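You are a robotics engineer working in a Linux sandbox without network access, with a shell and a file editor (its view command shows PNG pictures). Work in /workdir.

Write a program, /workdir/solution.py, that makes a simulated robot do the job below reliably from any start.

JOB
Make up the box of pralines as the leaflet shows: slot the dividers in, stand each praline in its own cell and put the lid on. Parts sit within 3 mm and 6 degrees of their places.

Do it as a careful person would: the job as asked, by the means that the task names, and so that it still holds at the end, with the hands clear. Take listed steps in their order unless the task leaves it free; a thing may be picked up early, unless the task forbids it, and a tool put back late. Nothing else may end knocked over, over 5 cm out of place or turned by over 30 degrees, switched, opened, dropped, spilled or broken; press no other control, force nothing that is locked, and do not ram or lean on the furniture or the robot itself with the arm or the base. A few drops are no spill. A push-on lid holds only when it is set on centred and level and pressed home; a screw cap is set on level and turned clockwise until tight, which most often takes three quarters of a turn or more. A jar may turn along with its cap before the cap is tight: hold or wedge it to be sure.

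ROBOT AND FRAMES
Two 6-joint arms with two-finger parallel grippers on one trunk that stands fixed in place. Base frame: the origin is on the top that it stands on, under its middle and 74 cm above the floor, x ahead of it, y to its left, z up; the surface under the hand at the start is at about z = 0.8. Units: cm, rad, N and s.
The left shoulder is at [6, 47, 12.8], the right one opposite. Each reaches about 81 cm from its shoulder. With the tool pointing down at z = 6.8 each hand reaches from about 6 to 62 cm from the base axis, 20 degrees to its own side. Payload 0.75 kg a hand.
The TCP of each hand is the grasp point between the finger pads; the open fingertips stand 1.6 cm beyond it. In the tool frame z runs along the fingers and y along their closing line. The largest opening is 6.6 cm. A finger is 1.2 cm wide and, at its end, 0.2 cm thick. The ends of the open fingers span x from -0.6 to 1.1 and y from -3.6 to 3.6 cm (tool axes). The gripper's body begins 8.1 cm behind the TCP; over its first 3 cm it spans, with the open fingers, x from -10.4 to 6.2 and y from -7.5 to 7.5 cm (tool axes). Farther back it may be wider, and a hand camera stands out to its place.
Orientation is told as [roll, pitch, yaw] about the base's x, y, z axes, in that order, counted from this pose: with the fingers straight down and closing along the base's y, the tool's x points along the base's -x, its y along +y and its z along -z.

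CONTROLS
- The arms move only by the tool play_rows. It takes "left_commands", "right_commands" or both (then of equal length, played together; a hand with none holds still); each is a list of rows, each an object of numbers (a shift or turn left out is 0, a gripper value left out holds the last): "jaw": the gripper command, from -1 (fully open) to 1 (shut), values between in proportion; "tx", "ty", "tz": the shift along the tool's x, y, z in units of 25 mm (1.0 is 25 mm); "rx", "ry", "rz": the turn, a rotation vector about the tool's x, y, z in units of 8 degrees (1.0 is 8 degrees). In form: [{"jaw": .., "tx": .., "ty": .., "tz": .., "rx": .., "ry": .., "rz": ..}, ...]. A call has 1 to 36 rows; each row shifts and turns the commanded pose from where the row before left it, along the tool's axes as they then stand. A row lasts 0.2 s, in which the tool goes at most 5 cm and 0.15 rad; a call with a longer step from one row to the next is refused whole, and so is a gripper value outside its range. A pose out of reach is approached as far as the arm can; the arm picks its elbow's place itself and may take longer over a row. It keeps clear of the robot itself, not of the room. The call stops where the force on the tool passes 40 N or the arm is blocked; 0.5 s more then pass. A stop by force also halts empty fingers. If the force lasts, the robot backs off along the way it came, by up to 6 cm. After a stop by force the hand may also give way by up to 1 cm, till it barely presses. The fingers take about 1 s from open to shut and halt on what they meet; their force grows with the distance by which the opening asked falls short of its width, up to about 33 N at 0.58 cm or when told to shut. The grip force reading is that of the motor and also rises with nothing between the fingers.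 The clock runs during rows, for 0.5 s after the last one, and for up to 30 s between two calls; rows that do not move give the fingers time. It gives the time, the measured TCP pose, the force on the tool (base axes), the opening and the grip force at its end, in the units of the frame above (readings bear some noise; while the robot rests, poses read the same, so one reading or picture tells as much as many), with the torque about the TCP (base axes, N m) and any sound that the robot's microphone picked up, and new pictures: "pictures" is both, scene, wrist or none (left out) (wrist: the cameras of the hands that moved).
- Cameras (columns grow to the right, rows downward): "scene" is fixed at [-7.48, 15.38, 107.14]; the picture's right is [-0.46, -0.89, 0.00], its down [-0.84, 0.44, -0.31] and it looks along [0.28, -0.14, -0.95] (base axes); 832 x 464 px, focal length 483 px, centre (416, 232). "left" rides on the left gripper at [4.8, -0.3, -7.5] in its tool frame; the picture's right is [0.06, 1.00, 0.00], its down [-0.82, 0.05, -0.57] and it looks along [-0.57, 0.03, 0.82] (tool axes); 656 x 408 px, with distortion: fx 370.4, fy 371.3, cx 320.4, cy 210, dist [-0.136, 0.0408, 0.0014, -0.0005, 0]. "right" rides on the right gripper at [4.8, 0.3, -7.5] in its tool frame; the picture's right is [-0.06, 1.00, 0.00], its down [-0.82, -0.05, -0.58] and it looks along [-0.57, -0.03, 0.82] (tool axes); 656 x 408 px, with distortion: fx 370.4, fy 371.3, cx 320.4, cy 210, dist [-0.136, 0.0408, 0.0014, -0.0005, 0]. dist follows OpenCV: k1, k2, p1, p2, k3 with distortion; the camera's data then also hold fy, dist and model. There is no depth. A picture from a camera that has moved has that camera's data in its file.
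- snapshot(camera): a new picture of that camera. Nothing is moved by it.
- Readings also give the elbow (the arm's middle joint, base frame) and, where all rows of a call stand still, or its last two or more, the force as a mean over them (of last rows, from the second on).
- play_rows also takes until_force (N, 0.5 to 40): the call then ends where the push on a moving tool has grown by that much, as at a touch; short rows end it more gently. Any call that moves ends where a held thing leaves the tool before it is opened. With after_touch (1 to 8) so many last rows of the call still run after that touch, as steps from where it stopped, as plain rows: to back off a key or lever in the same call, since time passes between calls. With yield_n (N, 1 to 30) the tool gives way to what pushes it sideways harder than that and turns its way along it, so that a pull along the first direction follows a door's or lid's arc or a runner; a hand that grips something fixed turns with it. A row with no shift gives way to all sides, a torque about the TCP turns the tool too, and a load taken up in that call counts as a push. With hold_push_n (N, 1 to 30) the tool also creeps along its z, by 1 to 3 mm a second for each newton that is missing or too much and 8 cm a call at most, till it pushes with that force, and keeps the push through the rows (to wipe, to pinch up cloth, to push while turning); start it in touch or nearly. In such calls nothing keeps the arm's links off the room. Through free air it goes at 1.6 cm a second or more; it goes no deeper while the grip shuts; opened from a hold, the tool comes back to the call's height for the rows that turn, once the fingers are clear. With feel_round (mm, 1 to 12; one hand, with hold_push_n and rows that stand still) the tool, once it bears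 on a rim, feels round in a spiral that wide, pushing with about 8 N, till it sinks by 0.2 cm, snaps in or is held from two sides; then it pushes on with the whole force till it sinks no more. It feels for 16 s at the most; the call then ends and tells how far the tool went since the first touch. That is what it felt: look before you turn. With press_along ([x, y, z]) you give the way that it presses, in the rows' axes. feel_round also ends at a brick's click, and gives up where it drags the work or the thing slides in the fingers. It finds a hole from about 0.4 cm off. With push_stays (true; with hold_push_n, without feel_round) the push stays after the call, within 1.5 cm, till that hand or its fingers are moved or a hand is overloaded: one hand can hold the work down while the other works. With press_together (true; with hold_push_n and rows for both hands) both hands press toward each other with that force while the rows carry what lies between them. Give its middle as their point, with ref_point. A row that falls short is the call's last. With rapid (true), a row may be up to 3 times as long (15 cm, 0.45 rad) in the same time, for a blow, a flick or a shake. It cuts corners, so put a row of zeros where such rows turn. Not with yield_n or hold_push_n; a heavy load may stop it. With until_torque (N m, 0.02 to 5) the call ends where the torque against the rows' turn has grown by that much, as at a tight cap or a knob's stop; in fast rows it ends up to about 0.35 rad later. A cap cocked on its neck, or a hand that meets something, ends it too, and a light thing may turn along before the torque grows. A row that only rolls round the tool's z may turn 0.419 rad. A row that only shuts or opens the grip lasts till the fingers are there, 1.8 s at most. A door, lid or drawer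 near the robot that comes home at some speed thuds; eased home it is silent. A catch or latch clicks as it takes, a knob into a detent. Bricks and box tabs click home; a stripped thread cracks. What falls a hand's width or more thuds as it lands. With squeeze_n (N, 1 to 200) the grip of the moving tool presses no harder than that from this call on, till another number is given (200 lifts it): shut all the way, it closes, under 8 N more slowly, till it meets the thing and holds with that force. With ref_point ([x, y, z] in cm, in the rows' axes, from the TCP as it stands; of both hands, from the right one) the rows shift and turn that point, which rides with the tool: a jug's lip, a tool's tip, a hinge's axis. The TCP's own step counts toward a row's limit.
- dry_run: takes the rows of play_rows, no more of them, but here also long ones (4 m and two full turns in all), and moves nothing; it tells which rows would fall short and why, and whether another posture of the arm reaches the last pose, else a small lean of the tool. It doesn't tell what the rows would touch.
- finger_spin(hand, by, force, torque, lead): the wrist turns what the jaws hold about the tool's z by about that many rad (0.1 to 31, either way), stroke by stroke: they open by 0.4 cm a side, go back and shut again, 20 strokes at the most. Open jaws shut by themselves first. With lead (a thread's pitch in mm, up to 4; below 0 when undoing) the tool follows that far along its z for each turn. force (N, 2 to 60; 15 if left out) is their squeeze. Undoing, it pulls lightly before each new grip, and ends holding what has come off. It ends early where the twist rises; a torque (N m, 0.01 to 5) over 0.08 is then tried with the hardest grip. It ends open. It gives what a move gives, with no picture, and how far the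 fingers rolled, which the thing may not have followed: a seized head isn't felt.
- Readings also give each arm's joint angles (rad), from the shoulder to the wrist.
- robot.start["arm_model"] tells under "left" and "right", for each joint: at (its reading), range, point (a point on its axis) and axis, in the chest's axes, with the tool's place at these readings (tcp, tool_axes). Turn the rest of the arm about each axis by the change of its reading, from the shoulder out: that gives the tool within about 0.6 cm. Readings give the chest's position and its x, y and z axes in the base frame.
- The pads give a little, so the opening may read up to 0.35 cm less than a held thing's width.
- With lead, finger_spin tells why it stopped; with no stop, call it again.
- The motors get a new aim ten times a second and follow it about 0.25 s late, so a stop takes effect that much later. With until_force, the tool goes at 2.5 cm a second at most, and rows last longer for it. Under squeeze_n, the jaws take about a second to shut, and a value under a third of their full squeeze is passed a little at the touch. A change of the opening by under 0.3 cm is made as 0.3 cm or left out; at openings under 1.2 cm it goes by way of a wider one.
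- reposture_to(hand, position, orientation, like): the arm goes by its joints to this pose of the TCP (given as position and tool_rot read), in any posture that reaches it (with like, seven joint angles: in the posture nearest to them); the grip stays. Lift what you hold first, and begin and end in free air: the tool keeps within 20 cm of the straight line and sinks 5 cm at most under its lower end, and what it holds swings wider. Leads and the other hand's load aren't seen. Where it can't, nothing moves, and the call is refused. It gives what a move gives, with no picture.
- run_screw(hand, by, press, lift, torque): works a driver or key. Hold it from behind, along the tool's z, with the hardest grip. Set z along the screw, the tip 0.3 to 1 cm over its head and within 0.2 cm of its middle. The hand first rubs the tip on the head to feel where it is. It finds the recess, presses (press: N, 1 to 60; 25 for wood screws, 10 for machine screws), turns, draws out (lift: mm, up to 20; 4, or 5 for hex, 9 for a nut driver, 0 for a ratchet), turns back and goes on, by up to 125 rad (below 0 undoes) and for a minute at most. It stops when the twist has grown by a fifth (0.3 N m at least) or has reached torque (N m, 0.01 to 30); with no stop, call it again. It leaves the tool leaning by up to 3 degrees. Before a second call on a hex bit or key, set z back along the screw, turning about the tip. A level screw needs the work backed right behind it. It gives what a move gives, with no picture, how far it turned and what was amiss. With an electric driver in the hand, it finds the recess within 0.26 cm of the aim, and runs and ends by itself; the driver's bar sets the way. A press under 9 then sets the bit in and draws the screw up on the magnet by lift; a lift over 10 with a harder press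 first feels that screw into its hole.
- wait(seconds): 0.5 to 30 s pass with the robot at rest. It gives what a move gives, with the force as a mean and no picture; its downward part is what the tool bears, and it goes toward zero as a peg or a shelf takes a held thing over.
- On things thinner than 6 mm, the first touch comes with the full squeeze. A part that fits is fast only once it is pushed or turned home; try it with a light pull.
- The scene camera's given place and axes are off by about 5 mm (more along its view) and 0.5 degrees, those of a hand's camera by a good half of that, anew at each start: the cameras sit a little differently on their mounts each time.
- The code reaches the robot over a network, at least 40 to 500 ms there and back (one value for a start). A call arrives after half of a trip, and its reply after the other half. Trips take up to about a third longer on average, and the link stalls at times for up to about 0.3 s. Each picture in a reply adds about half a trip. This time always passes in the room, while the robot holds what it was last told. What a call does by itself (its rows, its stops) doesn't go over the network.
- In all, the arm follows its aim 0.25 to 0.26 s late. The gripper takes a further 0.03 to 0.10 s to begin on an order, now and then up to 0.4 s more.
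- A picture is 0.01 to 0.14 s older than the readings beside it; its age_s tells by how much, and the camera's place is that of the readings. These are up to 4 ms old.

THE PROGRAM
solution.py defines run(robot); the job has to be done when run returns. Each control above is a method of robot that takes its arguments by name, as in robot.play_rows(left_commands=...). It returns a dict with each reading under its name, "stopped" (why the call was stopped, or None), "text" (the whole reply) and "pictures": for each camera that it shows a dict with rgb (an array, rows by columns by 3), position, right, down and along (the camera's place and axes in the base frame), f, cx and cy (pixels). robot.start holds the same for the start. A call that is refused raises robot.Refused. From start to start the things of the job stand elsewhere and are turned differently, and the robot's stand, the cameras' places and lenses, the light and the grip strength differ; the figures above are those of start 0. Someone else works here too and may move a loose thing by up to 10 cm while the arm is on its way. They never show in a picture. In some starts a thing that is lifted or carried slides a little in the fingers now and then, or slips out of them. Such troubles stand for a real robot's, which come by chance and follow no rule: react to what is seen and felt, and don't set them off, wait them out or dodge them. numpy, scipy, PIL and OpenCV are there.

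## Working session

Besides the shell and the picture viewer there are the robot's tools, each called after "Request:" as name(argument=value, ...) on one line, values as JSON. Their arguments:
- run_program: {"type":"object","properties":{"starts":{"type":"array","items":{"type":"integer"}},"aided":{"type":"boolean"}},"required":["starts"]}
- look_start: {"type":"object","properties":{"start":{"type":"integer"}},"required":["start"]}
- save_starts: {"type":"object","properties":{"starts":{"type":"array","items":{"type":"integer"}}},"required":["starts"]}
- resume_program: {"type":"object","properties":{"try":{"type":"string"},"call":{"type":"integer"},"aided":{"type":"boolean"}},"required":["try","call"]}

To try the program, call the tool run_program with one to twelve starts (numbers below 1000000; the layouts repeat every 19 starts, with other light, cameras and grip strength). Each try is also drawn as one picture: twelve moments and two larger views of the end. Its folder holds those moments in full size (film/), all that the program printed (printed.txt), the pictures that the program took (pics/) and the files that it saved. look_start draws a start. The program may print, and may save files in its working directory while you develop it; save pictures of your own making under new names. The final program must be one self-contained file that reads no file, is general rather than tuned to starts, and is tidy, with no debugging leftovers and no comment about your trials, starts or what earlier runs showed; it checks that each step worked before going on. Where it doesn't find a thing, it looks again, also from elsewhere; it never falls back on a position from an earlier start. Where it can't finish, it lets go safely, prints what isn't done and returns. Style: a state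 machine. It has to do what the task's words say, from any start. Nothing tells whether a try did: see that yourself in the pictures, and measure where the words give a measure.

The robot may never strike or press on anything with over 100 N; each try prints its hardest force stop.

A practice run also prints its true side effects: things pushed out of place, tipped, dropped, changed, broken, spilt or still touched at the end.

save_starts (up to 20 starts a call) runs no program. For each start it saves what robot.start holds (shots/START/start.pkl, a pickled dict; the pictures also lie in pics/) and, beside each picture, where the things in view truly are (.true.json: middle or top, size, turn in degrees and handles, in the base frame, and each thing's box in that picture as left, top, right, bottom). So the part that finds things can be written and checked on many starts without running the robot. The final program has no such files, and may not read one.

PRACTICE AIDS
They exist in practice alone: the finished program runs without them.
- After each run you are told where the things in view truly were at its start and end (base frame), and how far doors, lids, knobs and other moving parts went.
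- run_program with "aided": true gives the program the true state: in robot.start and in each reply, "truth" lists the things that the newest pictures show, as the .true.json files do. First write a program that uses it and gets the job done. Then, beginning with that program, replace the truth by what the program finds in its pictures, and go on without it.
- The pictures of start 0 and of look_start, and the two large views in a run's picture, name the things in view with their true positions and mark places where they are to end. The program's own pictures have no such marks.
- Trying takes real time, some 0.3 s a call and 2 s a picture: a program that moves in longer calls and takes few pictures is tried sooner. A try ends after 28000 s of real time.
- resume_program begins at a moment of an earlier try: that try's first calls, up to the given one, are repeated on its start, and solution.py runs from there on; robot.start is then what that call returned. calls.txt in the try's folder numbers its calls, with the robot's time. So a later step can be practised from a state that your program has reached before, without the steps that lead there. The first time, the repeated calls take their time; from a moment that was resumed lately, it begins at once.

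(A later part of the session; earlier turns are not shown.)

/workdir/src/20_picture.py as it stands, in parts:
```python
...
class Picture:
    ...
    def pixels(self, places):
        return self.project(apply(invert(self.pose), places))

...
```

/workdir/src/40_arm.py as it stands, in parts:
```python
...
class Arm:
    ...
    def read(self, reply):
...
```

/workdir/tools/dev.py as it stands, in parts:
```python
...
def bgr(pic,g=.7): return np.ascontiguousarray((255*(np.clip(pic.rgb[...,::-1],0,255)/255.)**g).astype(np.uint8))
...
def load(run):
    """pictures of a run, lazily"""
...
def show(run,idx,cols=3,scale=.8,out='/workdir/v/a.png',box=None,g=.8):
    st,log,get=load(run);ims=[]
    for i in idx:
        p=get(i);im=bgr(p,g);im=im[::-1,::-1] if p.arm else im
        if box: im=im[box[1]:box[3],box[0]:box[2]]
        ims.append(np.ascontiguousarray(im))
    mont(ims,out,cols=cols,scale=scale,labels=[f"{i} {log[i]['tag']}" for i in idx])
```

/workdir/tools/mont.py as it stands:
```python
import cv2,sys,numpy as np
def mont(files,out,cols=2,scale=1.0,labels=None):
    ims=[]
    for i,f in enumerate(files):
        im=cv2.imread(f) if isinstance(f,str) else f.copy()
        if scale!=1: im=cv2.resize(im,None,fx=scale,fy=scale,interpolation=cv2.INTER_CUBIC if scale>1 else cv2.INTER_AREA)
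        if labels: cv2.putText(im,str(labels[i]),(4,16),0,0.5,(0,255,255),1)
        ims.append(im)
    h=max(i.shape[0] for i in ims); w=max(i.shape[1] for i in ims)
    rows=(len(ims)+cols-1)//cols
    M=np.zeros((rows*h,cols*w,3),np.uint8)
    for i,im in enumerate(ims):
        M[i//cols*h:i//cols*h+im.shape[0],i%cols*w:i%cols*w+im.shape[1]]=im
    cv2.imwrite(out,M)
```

```bash
cd /workdir && cat src/40_arm.py
```

```text
# ---------------------------------------------------------------- arms

MOVING_JOINTS = [0, 1, 3, 4, 5, 6]
FRICTION = np.array([2.7, 11, 5, 3, 3, 2.5]) / 1000  # how far each joint trails its command
SAG = np.array([0, 15, 5, 0, 0, 0]) / 1000  # how far its load draws it off
WIDEST = 6.6
ROW_UNITS = np.repeat([2.5, np.radians(8)], 3)


class Chain:
    """The kinematics of one arm."""

    def __init__(self, model, chest):
        self.home = np.array(model["at"])[MOVING_JOINTS]
        self.limits = np.array(model["range"])[MOVING_JOINTS]
        self.points = np.array(model["point"])[MOVING_JOINTS] + chest
        self.axes = unit(np.array(model["axis"])[MOVING_JOINTS])
        self.tool = shift(*(chest + model["tcp"]))
        self.tool[:3, :3] = Rotation.from_matrix(np.array(model["tool_axes"]).T).as_matrix()
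        self.shoulder = self.points[1]
        self.wrist = apply(invert(self.tool), self.points[4])
        self.upper_arm, self.forearm = np.linalg.norm(np.diff(self.points[[1, 2, 4]], axis=0), axis=1)

    def links(self, joints):
        """How each link has moved from where it was at the start."""
        links = [np.eye(4)]
        for point, axis, angle in zip(self.points, self.axes, joints - self.home):
            link = turn(*(axis * angle))
            link[:3, 3] = point - link[:3, :3] @ point
            links.append(links[-1] @ link)
        return np.array(links[1:])

    def pose(self, joints):
        return self.links(joints)[-1] @ self.tool

    def jacobian(self, joints):
        links = self.links(joints)
        axes = np.einsum("nij,nj->ni", links[:, :3, :3], self.axes)
        points = np.einsum("nij,nj->ni", links[:, :3, :3], self.points) + links[:, :3, 3]
        return np.r_[np.cross(axes, (links[-1] @ self.tool)[:3, 3] - points).T, axes.T]

    def solve(self, pose, joints):
        """The joint angles next to the given ones that put the tool at pose."""
        for _ in range(25):
            jacobian, error = self.jacobian(joints), difference(pose, self.pose(joints))
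            step = np.linalg.solve(jacobian.T @ jacobian + 1e-5 * np.eye(6), jacobian.T @ error)
            joints = joints + step * 0.4 / max(0.4, np.abs(step).max())
            if np.abs(step).max() < 1e-4:
                break
        return joints

    def slack(self, pose):
        """How far the arm is from being stretched out with the tool at pose."""
        return self.upper_arm + self.forearm - np.linalg.norm(apply(pose, self.wrist) - self.shoulder)

    def reaches(self, pose, spare=0.8):
        """Whether a pose is well within the joints' ranges and away from a straight wrist."""
        wrist = apply(pose, self.wrist) - self.shoulder
        length, outward = np.linalg.norm(wrist), unit(wrist * [1, 1, 0])
        if length > self.upper_arm + self.forearm - spare or wrist @ outward < 10:
            return False
        pitch = np.arcsin(wrist[2] / length) - np.arccos(
            (length ** 2 + self.forearm ** 2 - self.upper_arm ** 2) / (2 * length * self.forearm))
        forearm = np.cos(pitch) * outward + np.sin(pitch) * UP
        bend_axis = np.cross(forearm, pose[:3, 2])
        return (0.3 < np.arccos(forearm @ pose[:3, 2]) < 2.08 and bend_axis @ np.cross(UP, outward) > 0.15
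                and unit(bend_axis) @ pose[:3, 1] > -0.9)

    def to_polar(self, pose):
        """A pose as radius, bearing and height about the shoulder, with the tool's lean and twist."""
        place = pose[:3, 3] - self.shoulder * [1, 1, 0]
        facing = turn(z=-bearing(place)) @ pose
        axis = np.cross(-UP, facing[:3, 2])
        lean = unit(axis) * np.arccos(np.clip(-facing[2, 2], -1, 1))
        twist = bearing(-(turn(*-lean) @ facing)[:3, 0])
        return np.array([np.hypot(*place[:2]), bearing(place), place[2], lean[0], lean[1], twist])

    def from_polar(self, polar):
        radius, angle, height, lean_x, lean_y, twist = polar
        return (on_table(*self.shoulder[:2], angle) @ shift(radius, 0, height) @ turn(lean_x, lean_y)
                @ turn(z=twist) @ POINTING_DOWN)


class Arm:
    """One arm, moved by true poses: its joint errors and the lag from friction are made up for."""

    def __init__(self, robot, name):
        self.robot, self.name = robot, name
        self.side = 1 if name == "left" else -1
        self.chain = Chain(robot.start["arm_model"][name], np.array(robot.start["chest position"]))
        self.joint_errors = np.zeros(6)
        self.read(robot.start)
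        self.command = self.joints
        self.ways = np.zeros(6)
        self.mount = to_pose(MOUNTS[name])

    def read(self, reply):
        self.reading = shift(*reply[f"{self.name}_position"])
        self.reading[:3, :3] = Rotation.from_euler("xyz", reply[f"{self.name}_tool_rot"]).as_matrix()
        self.reading = self.reading @ POINTING_DOWN
        self.joints = self.chain.solve(self.reading, np.array(reply[f"{self.name}_joint angles"])[MOVING_JOINTS])
        self.opening = reply[f"{self.name}_opening"]
        self.grip_force = reply[f"{self.name}_grip_force"]
        self.reply = reply  #D

    @property
    def pose(self):
        return self.chain.pose(self.joints + self.joint_errors)

    def play(self, rows, **options):
        for first in range(0, len(rows), 36):
            reply = self.robot.play_rows(**{f"{self.name}_commands": rows[first:first + 36]}, **options)
            self.read(reply)
            if reply["stopped"]:
                self.command = self.joints
                raise Setback(f"the {self.name} arm was stopped: {reply['stopped']}")

    def joints_for(self, pose):
        """The readings at which the tool is truly at a pose."""
        return self.chain.solve(pose, self.joints + self.joint_errors) - self.joint_errors

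    def command_for(self, joints, ways):
        """The command under which the joints, moving in the given ways, come to these angles."""
        load = np.hypot(*(apply(self.chain.pose(joints), self.chain.wrist) - self.chain.shoulder)[:2]) / 42
        return joints - SAG * [0, load, 1, 1, 1, 1] + ways * FRICTION * [1, load, 1, 1, 1, 1]

    def follow(self, path, trust=0.7):
        """Go through joint angles, and put a share of what is missed at the end down to drift of the command."""
        rows, last, ways = [], self.joints, np.zeros(6)
        for joints in path:
            change = joints - last
            moving = np.abs(change) > np.where(change * self.ways < 0, 0.001 + 0.35 * FRICTION, 0.0015)
            self.ways = np.where(moving, np.sign(change), self.ways)
            ways, last = np.where(moving, self.ways, ways), np.where(moving, joints, last)
            command = np.where(ways != 0, self.command_for(joints, ways), self.command)
            step = to_vector(invert(self.chain.pose(self.command)) @ self.chain.pose(command)) / ROW_UNITS
            pieces = int(max(np.linalg.norm(step[:3]) / 1.9, np.linalg.norm(step[3:]) / 1.0)) + 1
            rows += [dict(zip(("tx", "ty", "tz", "rx", "ry", "rz"), (step / pieces).tolist()))] * pieces
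            self.command = command
        self.play(rows + [{}])
        if trust:
            LAGS.append((self.name, self.joints.copy(), ways, self.joints - path[-1], len(rows), STATE["tag"]))  #D
            self.command = np.clip(self.command + trust * np.abs(ways) * (self.joints - path[-1]),
                                   self.command_for(self.joints, -1.5), self.command_for(self.joints, 1.5))

    def move(self, *goals, speed=2.5, **options):
        """Go along straight lines through poses, at speed cm a row, easing into the last."""
        path, pose, joints = [], self.pose, self.joints + self.joint_errors
        for goal in goals:
            change = difference(goal, pose)
            count = int(np.ceil(max(np.linalg.norm(change[:3]) / speed, np.linalg.norm(change[3:]) / 0.1, 1)))
            shares = np.arange(1, count + 1) / count
            if goal is goals[-1]:
                shares = np.r_[shares[:-1], 1 - 0.4 / count, 1 - 0.12 / count, 1]
            for share in shares:
                joints = self.chain.solve(self.within_reach(nudge(pose, share * change)), joints)
                path.append(joints - self.joint_errors)
            pose = goal
        self.follow(path, **options)

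    def travel(self, goal, height, speed=3.5, **options):
        """Swing round the shoulder to a pose, no lower on the way than height."""
        start, end = (self.chain.to_polar(pose) for pose in (self.pose, goal))
        corners = [start.copy(), end.copy()]
        for corner in corners:
            corner[2] = max(corner[2], height)
        count = int(np.ceil(np.abs((corners[1] - corners[0]) / [3, 0.06, 3, 0.08, 0.08, 0.1]).max() * 3.5 / speed))
        poses = [self.chain.from_polar(polar) for polar in np.linspace(*corners, count + 1)]
        self.move(*poses[int(start[2] >= height):len(poses) - int(end[2] >= height)], goal, speed=speed * 1.3, **options)

    def approach(self, goal, tolerance=0.07, tries=5, origin=UP):
        """Come to a pose from a little way off, again and again, until the tool is close enough to it."""
        target = self.joints_for(goal)
        run_up = self.joints_for(self.within_reach(shift(*origin) @ goal)) - target
        run_up = np.where(run_up < 0, -1, 1) * np.maximum(np.abs(run_up), 0.008)
        for count in range(tries):
            self.follow([target + share * run_up for share in (1, 1, 1, 0.7, 0.45, 0.2, 0)], 1.4 / (2 + count))
            error = difference(goal, self.pose)
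            if np.abs(error * [1, 1, 0.4, 4, 4, 8]).max() < tolerance * (1 + 0.15 * count):
                break
        note("  approach", count + 1, error * np.repeat([10, 57.3], 3))  #D
        self.check_arrival(goal, 0.8)

    def check_arrival(self, goal, tolerance):
        if np.linalg.norm(difference(goal, self.pose)[:3]) > tolerance:
            self.command = self.joints
            raise Setback(f"the {self.name} hand did not get to its place")

    def viewpoint(self, target, gap, twist=0.0, lean=0.0):
        """A pose from which the camera looks at a place, twisted and leant from looking outward."""
        pose = tool_at((0, 0, 0), bearing(target - self.chain.shoulder) + twist, lean)
        camera = pose @ self.mount
        return self.within_reach(shift(*(target - camera[:3, 3] - gap * camera[:3, 2])) @ pose, 1.5)

    def within_reach(self, pose, spare=0.4):
        """The pose, drawn level towards the shoulder as far as needed."""
        inward = unit((self.chain.shoulder - apply(pose, self.chain.wrist)) * [1, 1, 0])
        for _ in range(5):
            pose = shift(*(inward * max(0.0, spare - self.chain.slack(pose)))) @ pose
        return pose

    def open_to(self, width):
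        self.play([{"jaw": float(np.clip(1 - 2 * width / WIDEST, -1, 1))}])

    def squeeze(self, force):
        self.play([{"jaw": 1.0}], squeeze_n=force)

    def look(self):
        picture = Picture(self.robot.snapshot(camera=self.name)["pictures"][self.name], self)
        record(picture)  #D
        return picture


MOUNTS = {"left": np.array([4.625, -0.19, -7.629, -0.49, -0.462, 1.46]),
          "right": np.array([4.688, 0.236, -7.522, -0.469, -0.499, 1.574])}
```

```bash
cd /workdir && cat src/90_job.py; cat tools/dev.py; cat build.py
```

```text
# ---------------------------------------------------------------- the job

SURVEY = {"left": [(14, 14, 0.3), (36, 4, 0.5), (46, 20, 0.3), (44, 38, 0), (22, 30, 0.3)],
          "right": [(14, -10, -0.3), (36, -6, -0.5), (46, -20, -0.3), (44, -42, 0), (28, -44, 0), (22, -26, -0.3)]}


class Job:
    def __init__(self, robot):
        self.robot = robot
        self.left, self.right = self.arms = [Arm(robot, "left"), Arm(robot, "right")]
        self.calibration = Calibration(self.arms)
        self.slotted = []
        self.grip = None

    # ---- looking

    def park(self, arm):
        arm.travel(tool_at((33, 42 * arm.side, 26), 0, 0.1), 18)

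    def overview(self):
        """Pictures from the scene camera and from both hands, wherever they are."""
        scene = Picture(self.robot.snapshot(camera="scene")["pictures"]["scene"])
        record(scene)  #D
        return [scene] + [arm.look() for arm in self.arms]

    def sight(self, arm, name, shape, view, span=1.0):
        """Look at a fixed thing from a viewpoint and, if it is there, calibrate by it."""
        arm.travel(arm.viewpoint(self.calibration.pose_of(name)[:3, 3] + 2 * UP, *view), 8)
        picture = arm.look()
        pose = invert(picture.pose) @ self.calibration.pose_of(name)
        fit = shape.search(picture, pose, span)
        note(name, arm.name, picture.index, fit.share, fit.agreeing, mm(difference(picture.pose @ fit.pose, self.calibration.pose_of(name))))  #D
        if fit.share > 0.75 and fit.agreeing > 60:
            self.calibration.add(name, picture, fit)
            return True
        return False

    def locate(self, picture, name, shape):
        """The pose of a fixed thing as a hand sees it from where it is now."""
        expected = self.calibration.pose_of(name)
        fit = shape.fit(picture, invert(picture.pose) @ expected, (0.15, 0.006), (6, 4, 3, 2))
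        note("  locate", name, picture.index, fit.share, fit.agreeing, mm(difference(picture.arm.pose, picture.pose @ fit.pose @ invert(expected) @ picture.arm.pose))[:3])  #D
        return picture.pose @ fit.pose if fit.agreeing > 25 else expected

    # ---- states

    def set_up_cameras(self):
        for arm in self.arms:
            self.park(arm)
            wide = arm.look()
            arm.open_to(1.4)
            arm.mount = fit_mount([wide, arm.look()], arm.mount)
            arm.open_to(WIDEST)
        return self.find_box

    def find_box(self):
        self.pictures = self.overview()
        patches = sorted((patch for p in self.pictures for patch in blue_patches(p)), key=lambda patch: -patch[3])
        for patch in patches[:4]:
            self.calibration.places["box"] = np.array(patch[:3])
            if self.sight(self.right, "box", BoxShape(), (32, 0, -0.1), 3.5):
                return self.calibrate
        raise Setback("the box was not found")

    def calibrate(self):
        for arm in (self.right, self.left):
            seen = arm is self.right or self.sight(arm, "box", BoxShape(), (32, 0, -0.1), 3.5)
            for view in ((27, -0.6, 0), (25, 0.7, 0), (24, 0, 0.3)):
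                seen += self.sight(arm, "box", BoxShape(), view, (3.5, 2, 1, 1)[seen])
            if seen < 3:
                raise Setback(f"the {arm.name} hand does not see the box well")
            if arm is self.right:
                self.park(arm)
        return self.survey

    def survey(self):
        """Look over the whole table with both hands."""
        STATE["tag"] = "survey"  #D
        self.pictures = []
        for arm in (self.left, self.right):
            for x, y, twist in SURVEY[arm.name]:
                arm.travel(arm.viewpoint(np.array([x, y, 0.0]), 35, twist, -0.25), 18)
                self.pictures.append(arm.look())
            self.park(arm)
        return self.find_rack

    def find_rack(self):
        box, shape = self.calibration.places["box"], RackShape(DIVIDERS)
        patches = [patch for p in self.pictures for patch in wooden_patches(p) if distance(patch, box) > 15]
        for patch in sorted(patches, key=lambda patch: distance(patch, box))[:4]:
            self.calibration.places["rack"] = np.r_[patch[:2], box[2]]
            if self.sight(self.left, "rack", shape, (28, 0, -0.1), 3) and self.sight(self.left, "rack", shape, (22, -0.9, 0)):
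                return self.post_watch
        raise Setback("the rack was not found")

    def divider_grip(self, divider):
        """The tool's pose in the divider's frame: as upright as the arm's reach allows."""
        slot = shift(z=4) @ self.calibration.pose_of("box") @ divider.in_box
        pinch = shift(0, -1.0 if divider.long else 0, DIVIDER_HEIGHT - 0.95)
        grips = [pinch @ tool_at((0, 0, 0), -np.pi / 2, lean) @ shift(-0.22, 0, -1.55) for lean in np.radians([0, 8, 16, 24, 30])]
        return next((grip for grip in grips if self.left.chain.reaches(slot @ grip, 2.5)), grips[-1])

    def post_watch(self):
        """Set the right hand where it sees the face of the next dividers and is out of the left one's way."""
        box, long = self.calibration.pose_of("box"), DIVIDERS[len(self.slotted)].long
        work = [shift(z=rise) @ box @ d.in_box @ self.divider_grip(d) for d in DIVIDERS if d.long == long for rise in (0, d.show_height + 1)]
        twist = self.calibration.places["box"][2] + (0.7 if long else 1.5) - bearing(box[:3, 3] - self.right.chain.shoulder)
        views = [self.right.viewpoint(box[:3, 3] + 2.5 * UP, gap, twist, 0.25) for gap in range(28, 46)]
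        view = next((view for view in views if min(gap_between_hands(view, pose) for pose in work) > 5), views[-1])
        note("watch gap", 28 + [v is view for v in views].index(True))  #D
        self.right.travel(view, 14)
        return self.take_divider

    def take_divider(self):
        divider, arm = DIVIDERS[len(self.slotted)], self.left
        STATE["tag"] = f"div{len(self.slotted)}"  #D
        grip = self.divider_grip(divider)
        arm.open_to(1.8)
        arm.travel(shift(z=1.6) @ self.calibration.pose_of("rack") @ divider.in_rack @ grip, 8)
        slot = self.locate(arm.look(), "rack", RackShape(DIVIDERS[len(self.slotted):])) @ divider.in_rack
        arm.approach(slot @ grip, 0.12, 3)
        arm.squeeze(200)
        note("  grip", arm.opening, arm.grip_force)  #D
        self.grip = to_pose(to_vector(invert(slot) @ arm.pose @ invert(grip)) * [0, 1, 1, 1, 0, 0]) @ grip
        arm.move(shift(z=3) @ arm.pose, speed=1)
        return self.slot_divider

    def watch_divider(self, divider, box, expected, spans=()):
        """Fit the divider as the right hand sees it, near an expected pose in the box."""
        picture, tool = self.right.look(), invert(box) @ self.left.pose
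        seen = invert(picture.pose) @ self.locate(picture, "box", BoxShape(self.slotted))
        fit = fit_divider(picture, seen, self.slotted, divider, expected, tool, spans)
        LOG[-1]["extra"] = dict(box=seen, div=fit.pose, k=len(self.slotted), tool=tool)  #D
        note("  watch", fit.share, fit.agreeing, "slip", mm(to_vector(self.grip @ invert(tool) @ fit.pose))[1:4], "at", mm(to_vector(invert(divider.in_box) @ fit.pose)))  #D
        return fit

    def slot_divider(self):
        """Lead the lower end of the tilted divider into its slot and against the wall, then level the divider down."""
        divider, arm = DIVIDERS[len(self.slotted)], self.left
        box, tilt = self.calibration.pose_of("box"), 0.5 / divider.half_length

        def tool_for(along, height, pitch):
            return box @ divider.in_box @ shift(0, along, height) @ turn(x=pitch) @ self.grip

        arm.travel(tool_for(0.3, divider.show_height, tilt), min(9, arm.pose[2, 3] + 1))
        box = self.locate(arm.look(), "box", BoxShape(self.slotted))
        tool = invert(box) @ arm.pose
        held = self.watch_divider(divider, box, tool @ invert(self.grip), (0.6, 1.5))
        if held.share < 0.6 or held.agreeing < 25:
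            raise Setback("the divider is not in the fingers")
        slip = to_vector(invert(held.pose) @ tool @ invert(self.grip)) * [0, 1, 1, 1, 0, 0]
        self.grip = to_pose(slip * np.where(np.abs(slip) < [1, 0.12, 0.12, 0.008, 1, 1], 0.5, 1)) @ self.grip
        if not divider.long:
            arm.move(tool_for(0.3, 3.5, tilt))
            box = self.locate(arm.look(), "box", BoxShape(self.slotted))
        above, inside = tool_for(0.2, 2.75, tilt), tool_for(-0.18, 1.0, tilt)
        arm.approach(above, origin=unit(difference(above, inside)[:3]))
        arm.move(inside, speed=0.2, trust=0)
        note("  P3", mm(to_vector(invert(inside @ invert(self.grip)) @ arm.pose @ invert(self.grip))), arm.reply["left_wrist_force"])  #D
        arm.move(tool_for(-0.03, 0.5, 0), tool_for(0.03, -0.45, 0), speed=0.25, trust=0)
        note("  P4", mm(to_vector(invert(box @ divider.in_box) @ arm.pose @ invert(self.grip))), arm.reply["left_wrist_force"])  #D
        if difference(arm.pose, tool_for(0, 0, 0))[2] > 0.3 or not is_seated(
                divider, self.watch_divider(divider, box, divider.in_box)):
            arm.move(tool_for(0, 3.3, 0), speed=0.6, trust=0)
            raise Setback("the divider did not go into its slots")
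        arm.open_to(1.3)
        arm.move(shift(z=4) @ arm.pose, speed=1)
        self.slotted.append(divider)
        if len(self.slotted) == len(DIVIDERS):
            return self.finish
        return self.take_divider if DIVIDERS[len(self.slotted)].long == divider.long else self.post_watch

    def finish(self):
        self.park(self.right)
        self.left.open_to(WIDEST)
        self.left.travel(self.left.viewpoint(self.calibration.pose_of("box")[:3, 3], 25), 8)
        self.left.look()
        self.park(self.left)


def is_seated(divider, fit):
    offset = to_vector(invert(divider.in_box) @ fit.pose)
    return fit.share > 0.55 and offset[2] + abs(offset[3]) * divider.half_length < 0.22


def run(robot):
    robot = Spy(robot)  #D
    job = Job(robot)
    state, setbacks = job.set_up_cameras, 0
    try:  #D
      while state and setbacks < 5:
        try:
            note("STATE", state.__name__, robot.calls, robot.clock)  #D
            state, setbacks = state(), 0
        except Setback as setback:
            setbacks += 1
            print("SETBACK", setback)
    finally:  #D
        robot.save(); note('calls', robot.calls, 'clock', robot.clock)  #D
        print(" " * 3000)  #D
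import sys,glob,pickle,time,os
sys.path.insert(0,'/workdir/tools')
for _p in sorted(glob.glob('/workdir/src/[0-9]*.py')):
    exec(compile(open(_p).read(),_p,'exec'))
from mont import mont
np.set_printoptions(suppress=True,linewidth=220,precision=2)
class FakeRobot:
    def __init__(s,st): s.start=st
def survey(n):
    st,rk,log=pickle.load(open(f'/workdir/runs/005_start{n}/log.pkl','rb'));rb=FakeRobot(st)
    arms={c:Arm(rb,c) for c in('left','right')};pics=[]
    for l in log:
        a=arms.get(l['cam'])
        if a:a.read(l['read'])
        p=Picture(l['pic'],a);p.tag=l['tag'];p.truth=l['truth'];pics.append(p)
    return st,rk,arms,pics
def bgr(pic,g=.7): return np.ascontiguousarray((255*(np.clip(pic.rgb[...,::-1],0,255)/255.)**g).astype(np.uint8))
def dots(im,uv,col=(0,255,0),s=1,r=1):
    for u in uv: cv2.circle(im,tuple(np.round(((u+.5)*s-.5)*8).astype(int)),int(r*8),col,-1,cv2.LINE_AA,3)
    return im
def overlay(pic,shape,pose,s=1):
    im=cv2.resize(bgr(pic),None,fx=s,fy=s,interpolation=cv2.INTER_CUBIC)
    P,D=shape.visible_edges(pic,pose,.2)
    return dots(im,pic.project(apply(pose,P)),s=s,r=.8)[::-1,::-1].copy()
def load(run):
    """pictures of a run, lazily"""
    d=glob.glob(f'/workdir/runs/{run}')[0];st,log=pickle.load(open(d+'/log.pkl','rb'));rb=FakeRobot(st)
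    files=sorted(glob.glob(d+'/pics/*.png'),key=lambda f:int(os.path.basename(f).split('_')[0]));files=[f for f in files if not os.path.basename(f).startswith('000')]
    import copy
    arms={c:Arm(rb,c) for c in('left','right')}
    def get(i,final=False):
        l=log[i];rgb=cv2.imread(files[i])[...,::-1].copy();assert int(rgb.sum())==l['sum'],(files[i],len(files),len(log))
        a=None
        if l['cam']!='scene':
            a=copy.copy(arms[l['cam']]);m=[x for x in log if x['cam']==l['cam']][-1] if final else l
            a.joints=l['joints'];a.opening=l['opening'];a.joint_errors=m['errors'];a.mount=m['mount']
        p=Picture(dict(l['data'],rgb=rgb),a);p.tag=l['tag'];p.truth=l['truth'];p.extra=l['extra'];return p
    return st,log,get
def show(run,idx,cols=3,scale=.8,out='/workdir/v/a.png',box=None,g=.8):
    st,log,get=load(run);ims=[]
    for i in idx:
        p=get(i);im=bgr(p,g);im=im[::-1,::-1] if p.arm else im
        if box: im=im[box[1]:box[3],box[0]:box[2]]
        ims.append(np.ascontiguousarray(im))
    mont(ims,out,cols=cols,scale=scale,labels=[f"{i} {log[i]['tag']}" for i in idx])
import sys,glob,re
final='final' in sys.argv
extra=[a for a in sys.argv[1:] if a.endswith('.py')]
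parts=sorted(glob.glob('/workdir/src/[0-9]*.py'))
if extra: parts=[p for p in parts if not p.endswith('_job.py')]+extra
if final: parts=[p for p in parts if 'debug' not in p]
txt='\n\n\n'.join(open(p).read().strip('\n') for p in parts)+'\n'
if final: txt=''.join(l for l in txt.splitlines(True) if not l.rstrip().endswith('#D'))
open('/workdir/lib_only.py' if 'lib' in sys.argv else '/workdir/solution.py','w').write(txt)
```

```bash
cd /workdir && cat > t22.py <<'E'
exec(open('tools/dev.py').read())
st,log,get=load('016_start25')
for i,l in enumerate(log):
    t=l['extra'].get('thing')
    print(i,l['tag'],l['cam'],(t['name'],t.get('centre'),t.get('tilt')) if t else '')
print(log[-1]['truth'])
idx=[i for i,l in enumerate(log) if l['tag']=='survey'][:11]
show('016_start25',idx,cols=3,scale=.8)
E
python t22.py; cat exp5.py | sed -n '/def finish/,$p'
```

```text
0  left 
1  left 
2  right 
3  right 
4  scene 
5  left 
6  right 
7  right 
8  right 
9  right 
10  right 
11  left 
12  left 
13  left 
14  left 
15 survey left 
16 survey left 
17 survey left 
18 survey left 
19 survey left 
20 survey right 
21 survey right 
22 survey right 
23 survey right 
24 survey right 
25 survey right 
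26 survey left 
27 survey left 
28 div0 left 
29 div0 left 
30 div0 right 
31 div0 right 
32 div1 left 
33 div1 left 
34 div1 right 
35 div1 left 
36 div1 right 
37 div1 right 
38 div2 left 
39 div2 left 
40 div2 right 
41 div2 right 
42 div3 left 
43 div3 left 
44 div3 right 
45 div3 right 
46 div4 left 
47 div4 left 
48 div4 right 
49 div4 right 
50 div4 left 
51 div4 right 
52 div4 right 
53 cherry right ('cherry praline', [24.3, -47.8, 1.3], 0)
54 cherry right ('cherry praline', [32.4, -40.7, 1.3], 0)
55 layered right ('layered praline', [17.9, -31.1, 2.6], 0)
56 layered right ('layered praline', [17.9, -31.1, 2.6], 0)
57 layered right ('layered praline', [17.9, -31.1, 2.6], 0)
58 cherry right ('cherry praline', [25.4, -28.9, 2.7], 0)
59 pistachio right ('pistachio praline', [33.3, -25.8, 1.4], 90)
60 pistachio right ('pistachio praline', [33.3, -25.8, 1.4], 90)
61 pistachio right ('pistachio praline', [33.3, -25.8, 1.4], 90)
62 dark right ('dark praline', [2.4, -22.4, 1.2], 0)
63 cherry right ('cherry praline', [39.3, -21.3, 1.3], 0)
64 dark right ('dark praline', [17.4, -15.1, 1.4], 90)
65 dark right ('dark praline', [17.4, -15.1, 1.4], 90)
66 dark right ('dark praline', [17.4, -15.1, 1.4], 90)
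67 pistachio right ('pistachio praline', [30.3, -13.8, 1.2], 0)
68 dark right ('dark praline', [7.4, -10.9, 1.2], 0)
69 dark left ('dark praline', [35.9, 2.3, 1.2], 0)
70 dark left 
[{'name': 'long divider', 'centre': [23.0, -0.1, 2.1], 'size': [16.4, 0.2, 1.8], 'yaw': -89.0, 'tilt': 0, 'foot_top_z': [1.2, 3.0]}, {'name': 'long divider', 'centre': [19.0, -0.1, 2.1], 'size': [16.4, 0.2, 1.8], 'yaw': -89.0, 'tilt': 0, 'foot_top_z': [1.2, 3.0]}, {'name': 'short divider', 'centre': [21.1, -4.1, 2.1], 'size': [12.4, 0.2, 1.8], 'yaw': 0.0, 'tilt': 0, 'foot_top_z': [1.2, 3.0]}, {'name': 'short divider', 'centre': [21.1, -0.1, 2.1], 'size': [12.4, 0.2, 1.8], 'yaw': 0.0, 'tilt': 0, 'foot_top_z': [1.2, 3.0]}, {'name': 'short divider', 'centre': [21.0, 4.0, 2.1], 'size': [12.4, 0.2, 1.8], 'yaw': 1.0, 'tilt': 0, 'foot_top_z': [1.2, 3.0]}, {'name': 'dark praline', 'centre': [35.9, 2.3, 1.2], 'size': [2.9, 2.9, 2.3], 'yaw': -173.0, 'tilt': 0, 'foot_top_z': [0.0, 2.3]}, {'name': 'dark praline', 'centre': [2.4, -22.4, 1.2], 'size': [2.9, 2.9, 2.3], 'yaw': 40.0, 'tilt': 0, 'foot_top_z': [0.0, 2.3]}, {'name': 'dark praline', 'centre': [7.4, -10.9, 1.2], 'size': [2.9, 2.9, 2.3], 'yaw': -153.0, 'tilt': 0, 'foot_top_z': [0.0, 2.3]}, {'name': 'dark praline', 'centre': [17.4, -15.1, 1.4], 'size': [2.9, 2.9, 2.3], 'yaw': 0.0, 'tilt': 90, 'foot_top_z': [-0.4, 3.2]}, {'name': 'cherry praline', 'centre': [24.3, -47.8, 1.3], 'size': [2.8, 2.8, 2.5], 'yaw': 55.0, 'tilt': 0, 'foot_top_z': [0.0, 2.5]}, {'name': 'cherry praline', 'centre': [32.4, -40.7, 1.3], 'size': [2.8, 2.8, 2.5], 'yaw': -16.0, 'tilt': 0, 'foot_top_z': [0.0, 2.5]}, {'name': 'cherry praline', 'centre': [39.3, -21.3, 1.3], 'size': [2.8, 2.8, 2.5], 'yaw': 105.0, 'tilt': 0, 'foot_top_z': [0.0, 2.5]}, {'name': 'cherry praline', 'centre':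 [25.4, -28.9, 2.7], 'size': [2.8, 2.8, 2.5], 'yaw': 44.0, 'tilt': 0, 'foot_top_z': [1.4, 3.9]}, {'name': 'pistachio praline', 'centre': [30.3, -13.8, 1.2], 'size': [2.8, 2.8, 2.3], 'yaw': 119.0, 'tilt': 0, 'foot_top_z': [0.0, 2.3]}, {'name': 'pistachio praline', 'centre': [33.3, -25.8, 1.4], 'size': [2.8, 2.8, 2.3], 'yaw': 90.0, 'tilt': 90, 'foot_top_z': [-0.6, 3.3]}, {'name': 'layered praline', 'centre': [17.9, -31.1, 2.6], 'size': [2.4, 2.4, 2.3], 'yaw': 165.0, 'tilt': 0, 'foot_top_z': [1.4, 3.7]}]
    def finish(self):
        self.park(self.right); self.park(self.left); self.left.open_to(WIDEST)
        things = {}
        for l in [dict(truth=self.robot.start['truth'])] + LOG:
            for t in l['truth'] or []:
                if 'divider' not in t['name']: things[t['name'], round(t['centre'][0]), round(t['centre'][1])] = t
        leaflet = self.calibration.pose_of('box') @ shift(22, 6)
        for arm in (self.right, self.left):
            for t in sorted(things.values(), key=lambda t: t['centre'][1] * -arm.side):
                c = np.array(t['centre'])
                if (c[1] > 0) != (arm is self.left): continue
                lid = 'lid' in t['name']; n = 0
                for tw, ln in ((0, 0), (-.9 * arm.side, .05), (.8 * arm.side, .3), (0, .3), (-.4*arm.side, .5), (0, .6)):
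                    pose = tool_at(c + UP * (5 if lid else 1.2), bearing(c - arm.chain.shoulder) + tw, ln) @ shift(-.22, 0, -4 - n)
                    if arm.chain.reaches(pose) and is_clear(pose, leaflet):
                        arm.travel(pose, 10); STATE['tag'] = t['name'].split()[0]; STATE['extra'] = dict(thing=t); arm.look(); n += 1
                        if n >= (5 if t['tilt'] else 3 if lid or 'layer' in t['name'] or 'cherry' in t['name'] else 1): break
            self.park(arm)
        STATE['extra'] = {}
        self.left.open_to(WIDEST)
        self.left.travel(self.left.viewpoint(self.calibration.pose_of("box")[:3, 3], 25), 8)
        self.left.look()
        self.park(self.left)


def is_seated(divider, fit):
    offset = to_vector(invert(divider.in_box) @ fit.pose)
    return fit.share > 0.55 and offset[2] + abs(offset[3]) * divider.half_length < 0.22


def run(robot):
    robot = Spy(robot)  #D
    job = Job(robot)
    state, setbacks = job.set_up_cameras, 0
    try:  #D
      while state and setbacks < 8:
        try:
            note("STATE", state.__name__, robot.calls, robot.clock)  #D
            state, setbacks = state(), 0
        except Setback as setback:
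            setbacks += 1
            print("SETBACK", setback)
    finally:  #D
        robot.save(); note('calls', robot.calls, 'clock', robot.clock)  #D
        print(" " * 3000)  #D
```

View /workdir/v/a.png

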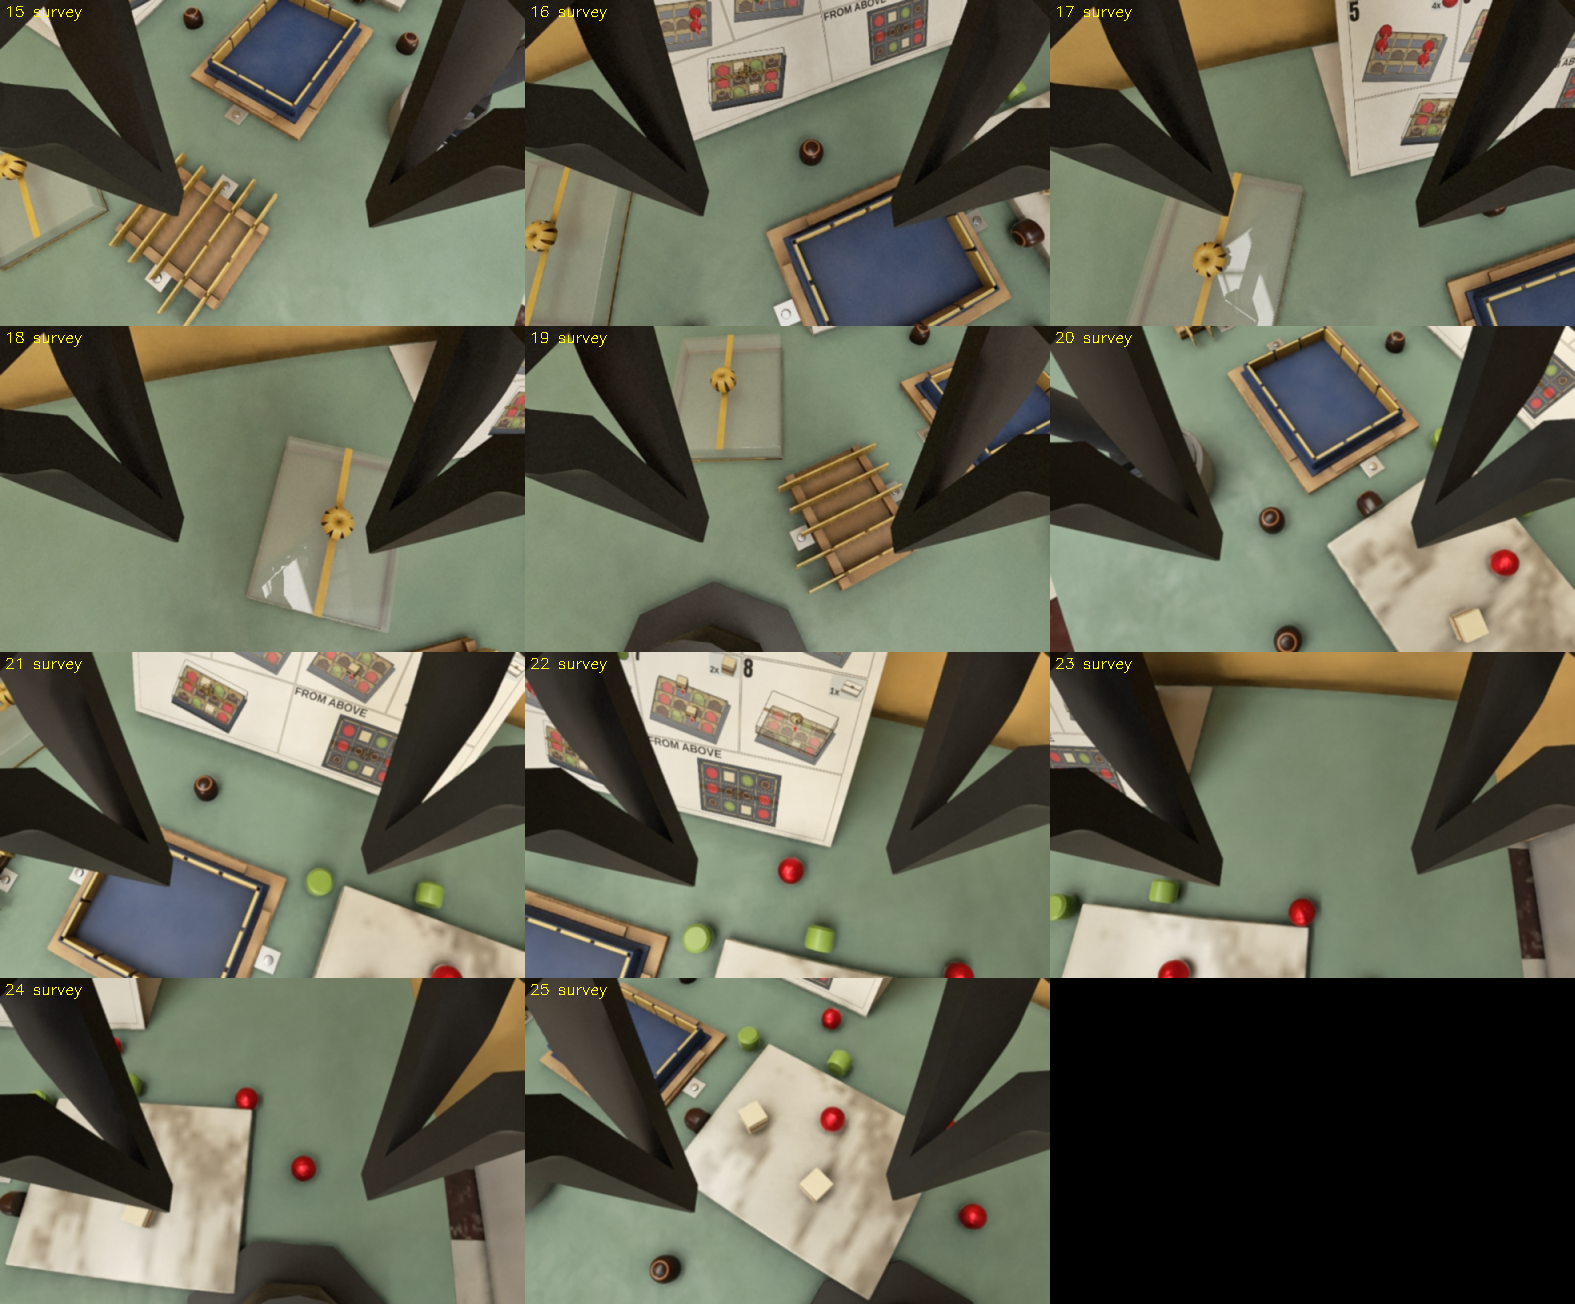

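```bash
cd /workdir && cat > t22.py <<'E'
exec(open('tools/dev.py').read())
ims=[];labs=[]
for run in ['016_start25','016_start20','016_start22','016_start26','016_start36','017_start30','017_start37','017_start56']:
    st,log,get=load(run)
    for i,l in enumerate(log):
        t=l['extra'].get('thing')
        if t and 'lid' not in t['name']:
            p=get(i,True);u=p.pixels(np.array(t['centre'])).round().astype(int)
            im=cv2.copyMakeBorder(bgr(p,.8),120,120,120,120,cv2.BORDER_CONSTANT)[u[1]+120-80:u[1]+120+80,u[0]+120-80:u[0]+120+80]
            ims.append((t['name'].split()[0],t['tilt'],np.ascontiguousarray(im[::-1,::-1]),f"{run[-2:]}:{i} {t['tilt']}"))
for k in ['dark','cherry','pistachio','layered']:
    s=[x for x in ims if x[0]==k];print(k,len(s))
    mont([x[2] for x in s][:54],f'v/k_{k}.png',cols=10,scale=1,labels=[x[3] for x in s][:54])
E
python t22.py
```

```text
dark 44
cherry 64
pistachio 20
layered 36
```

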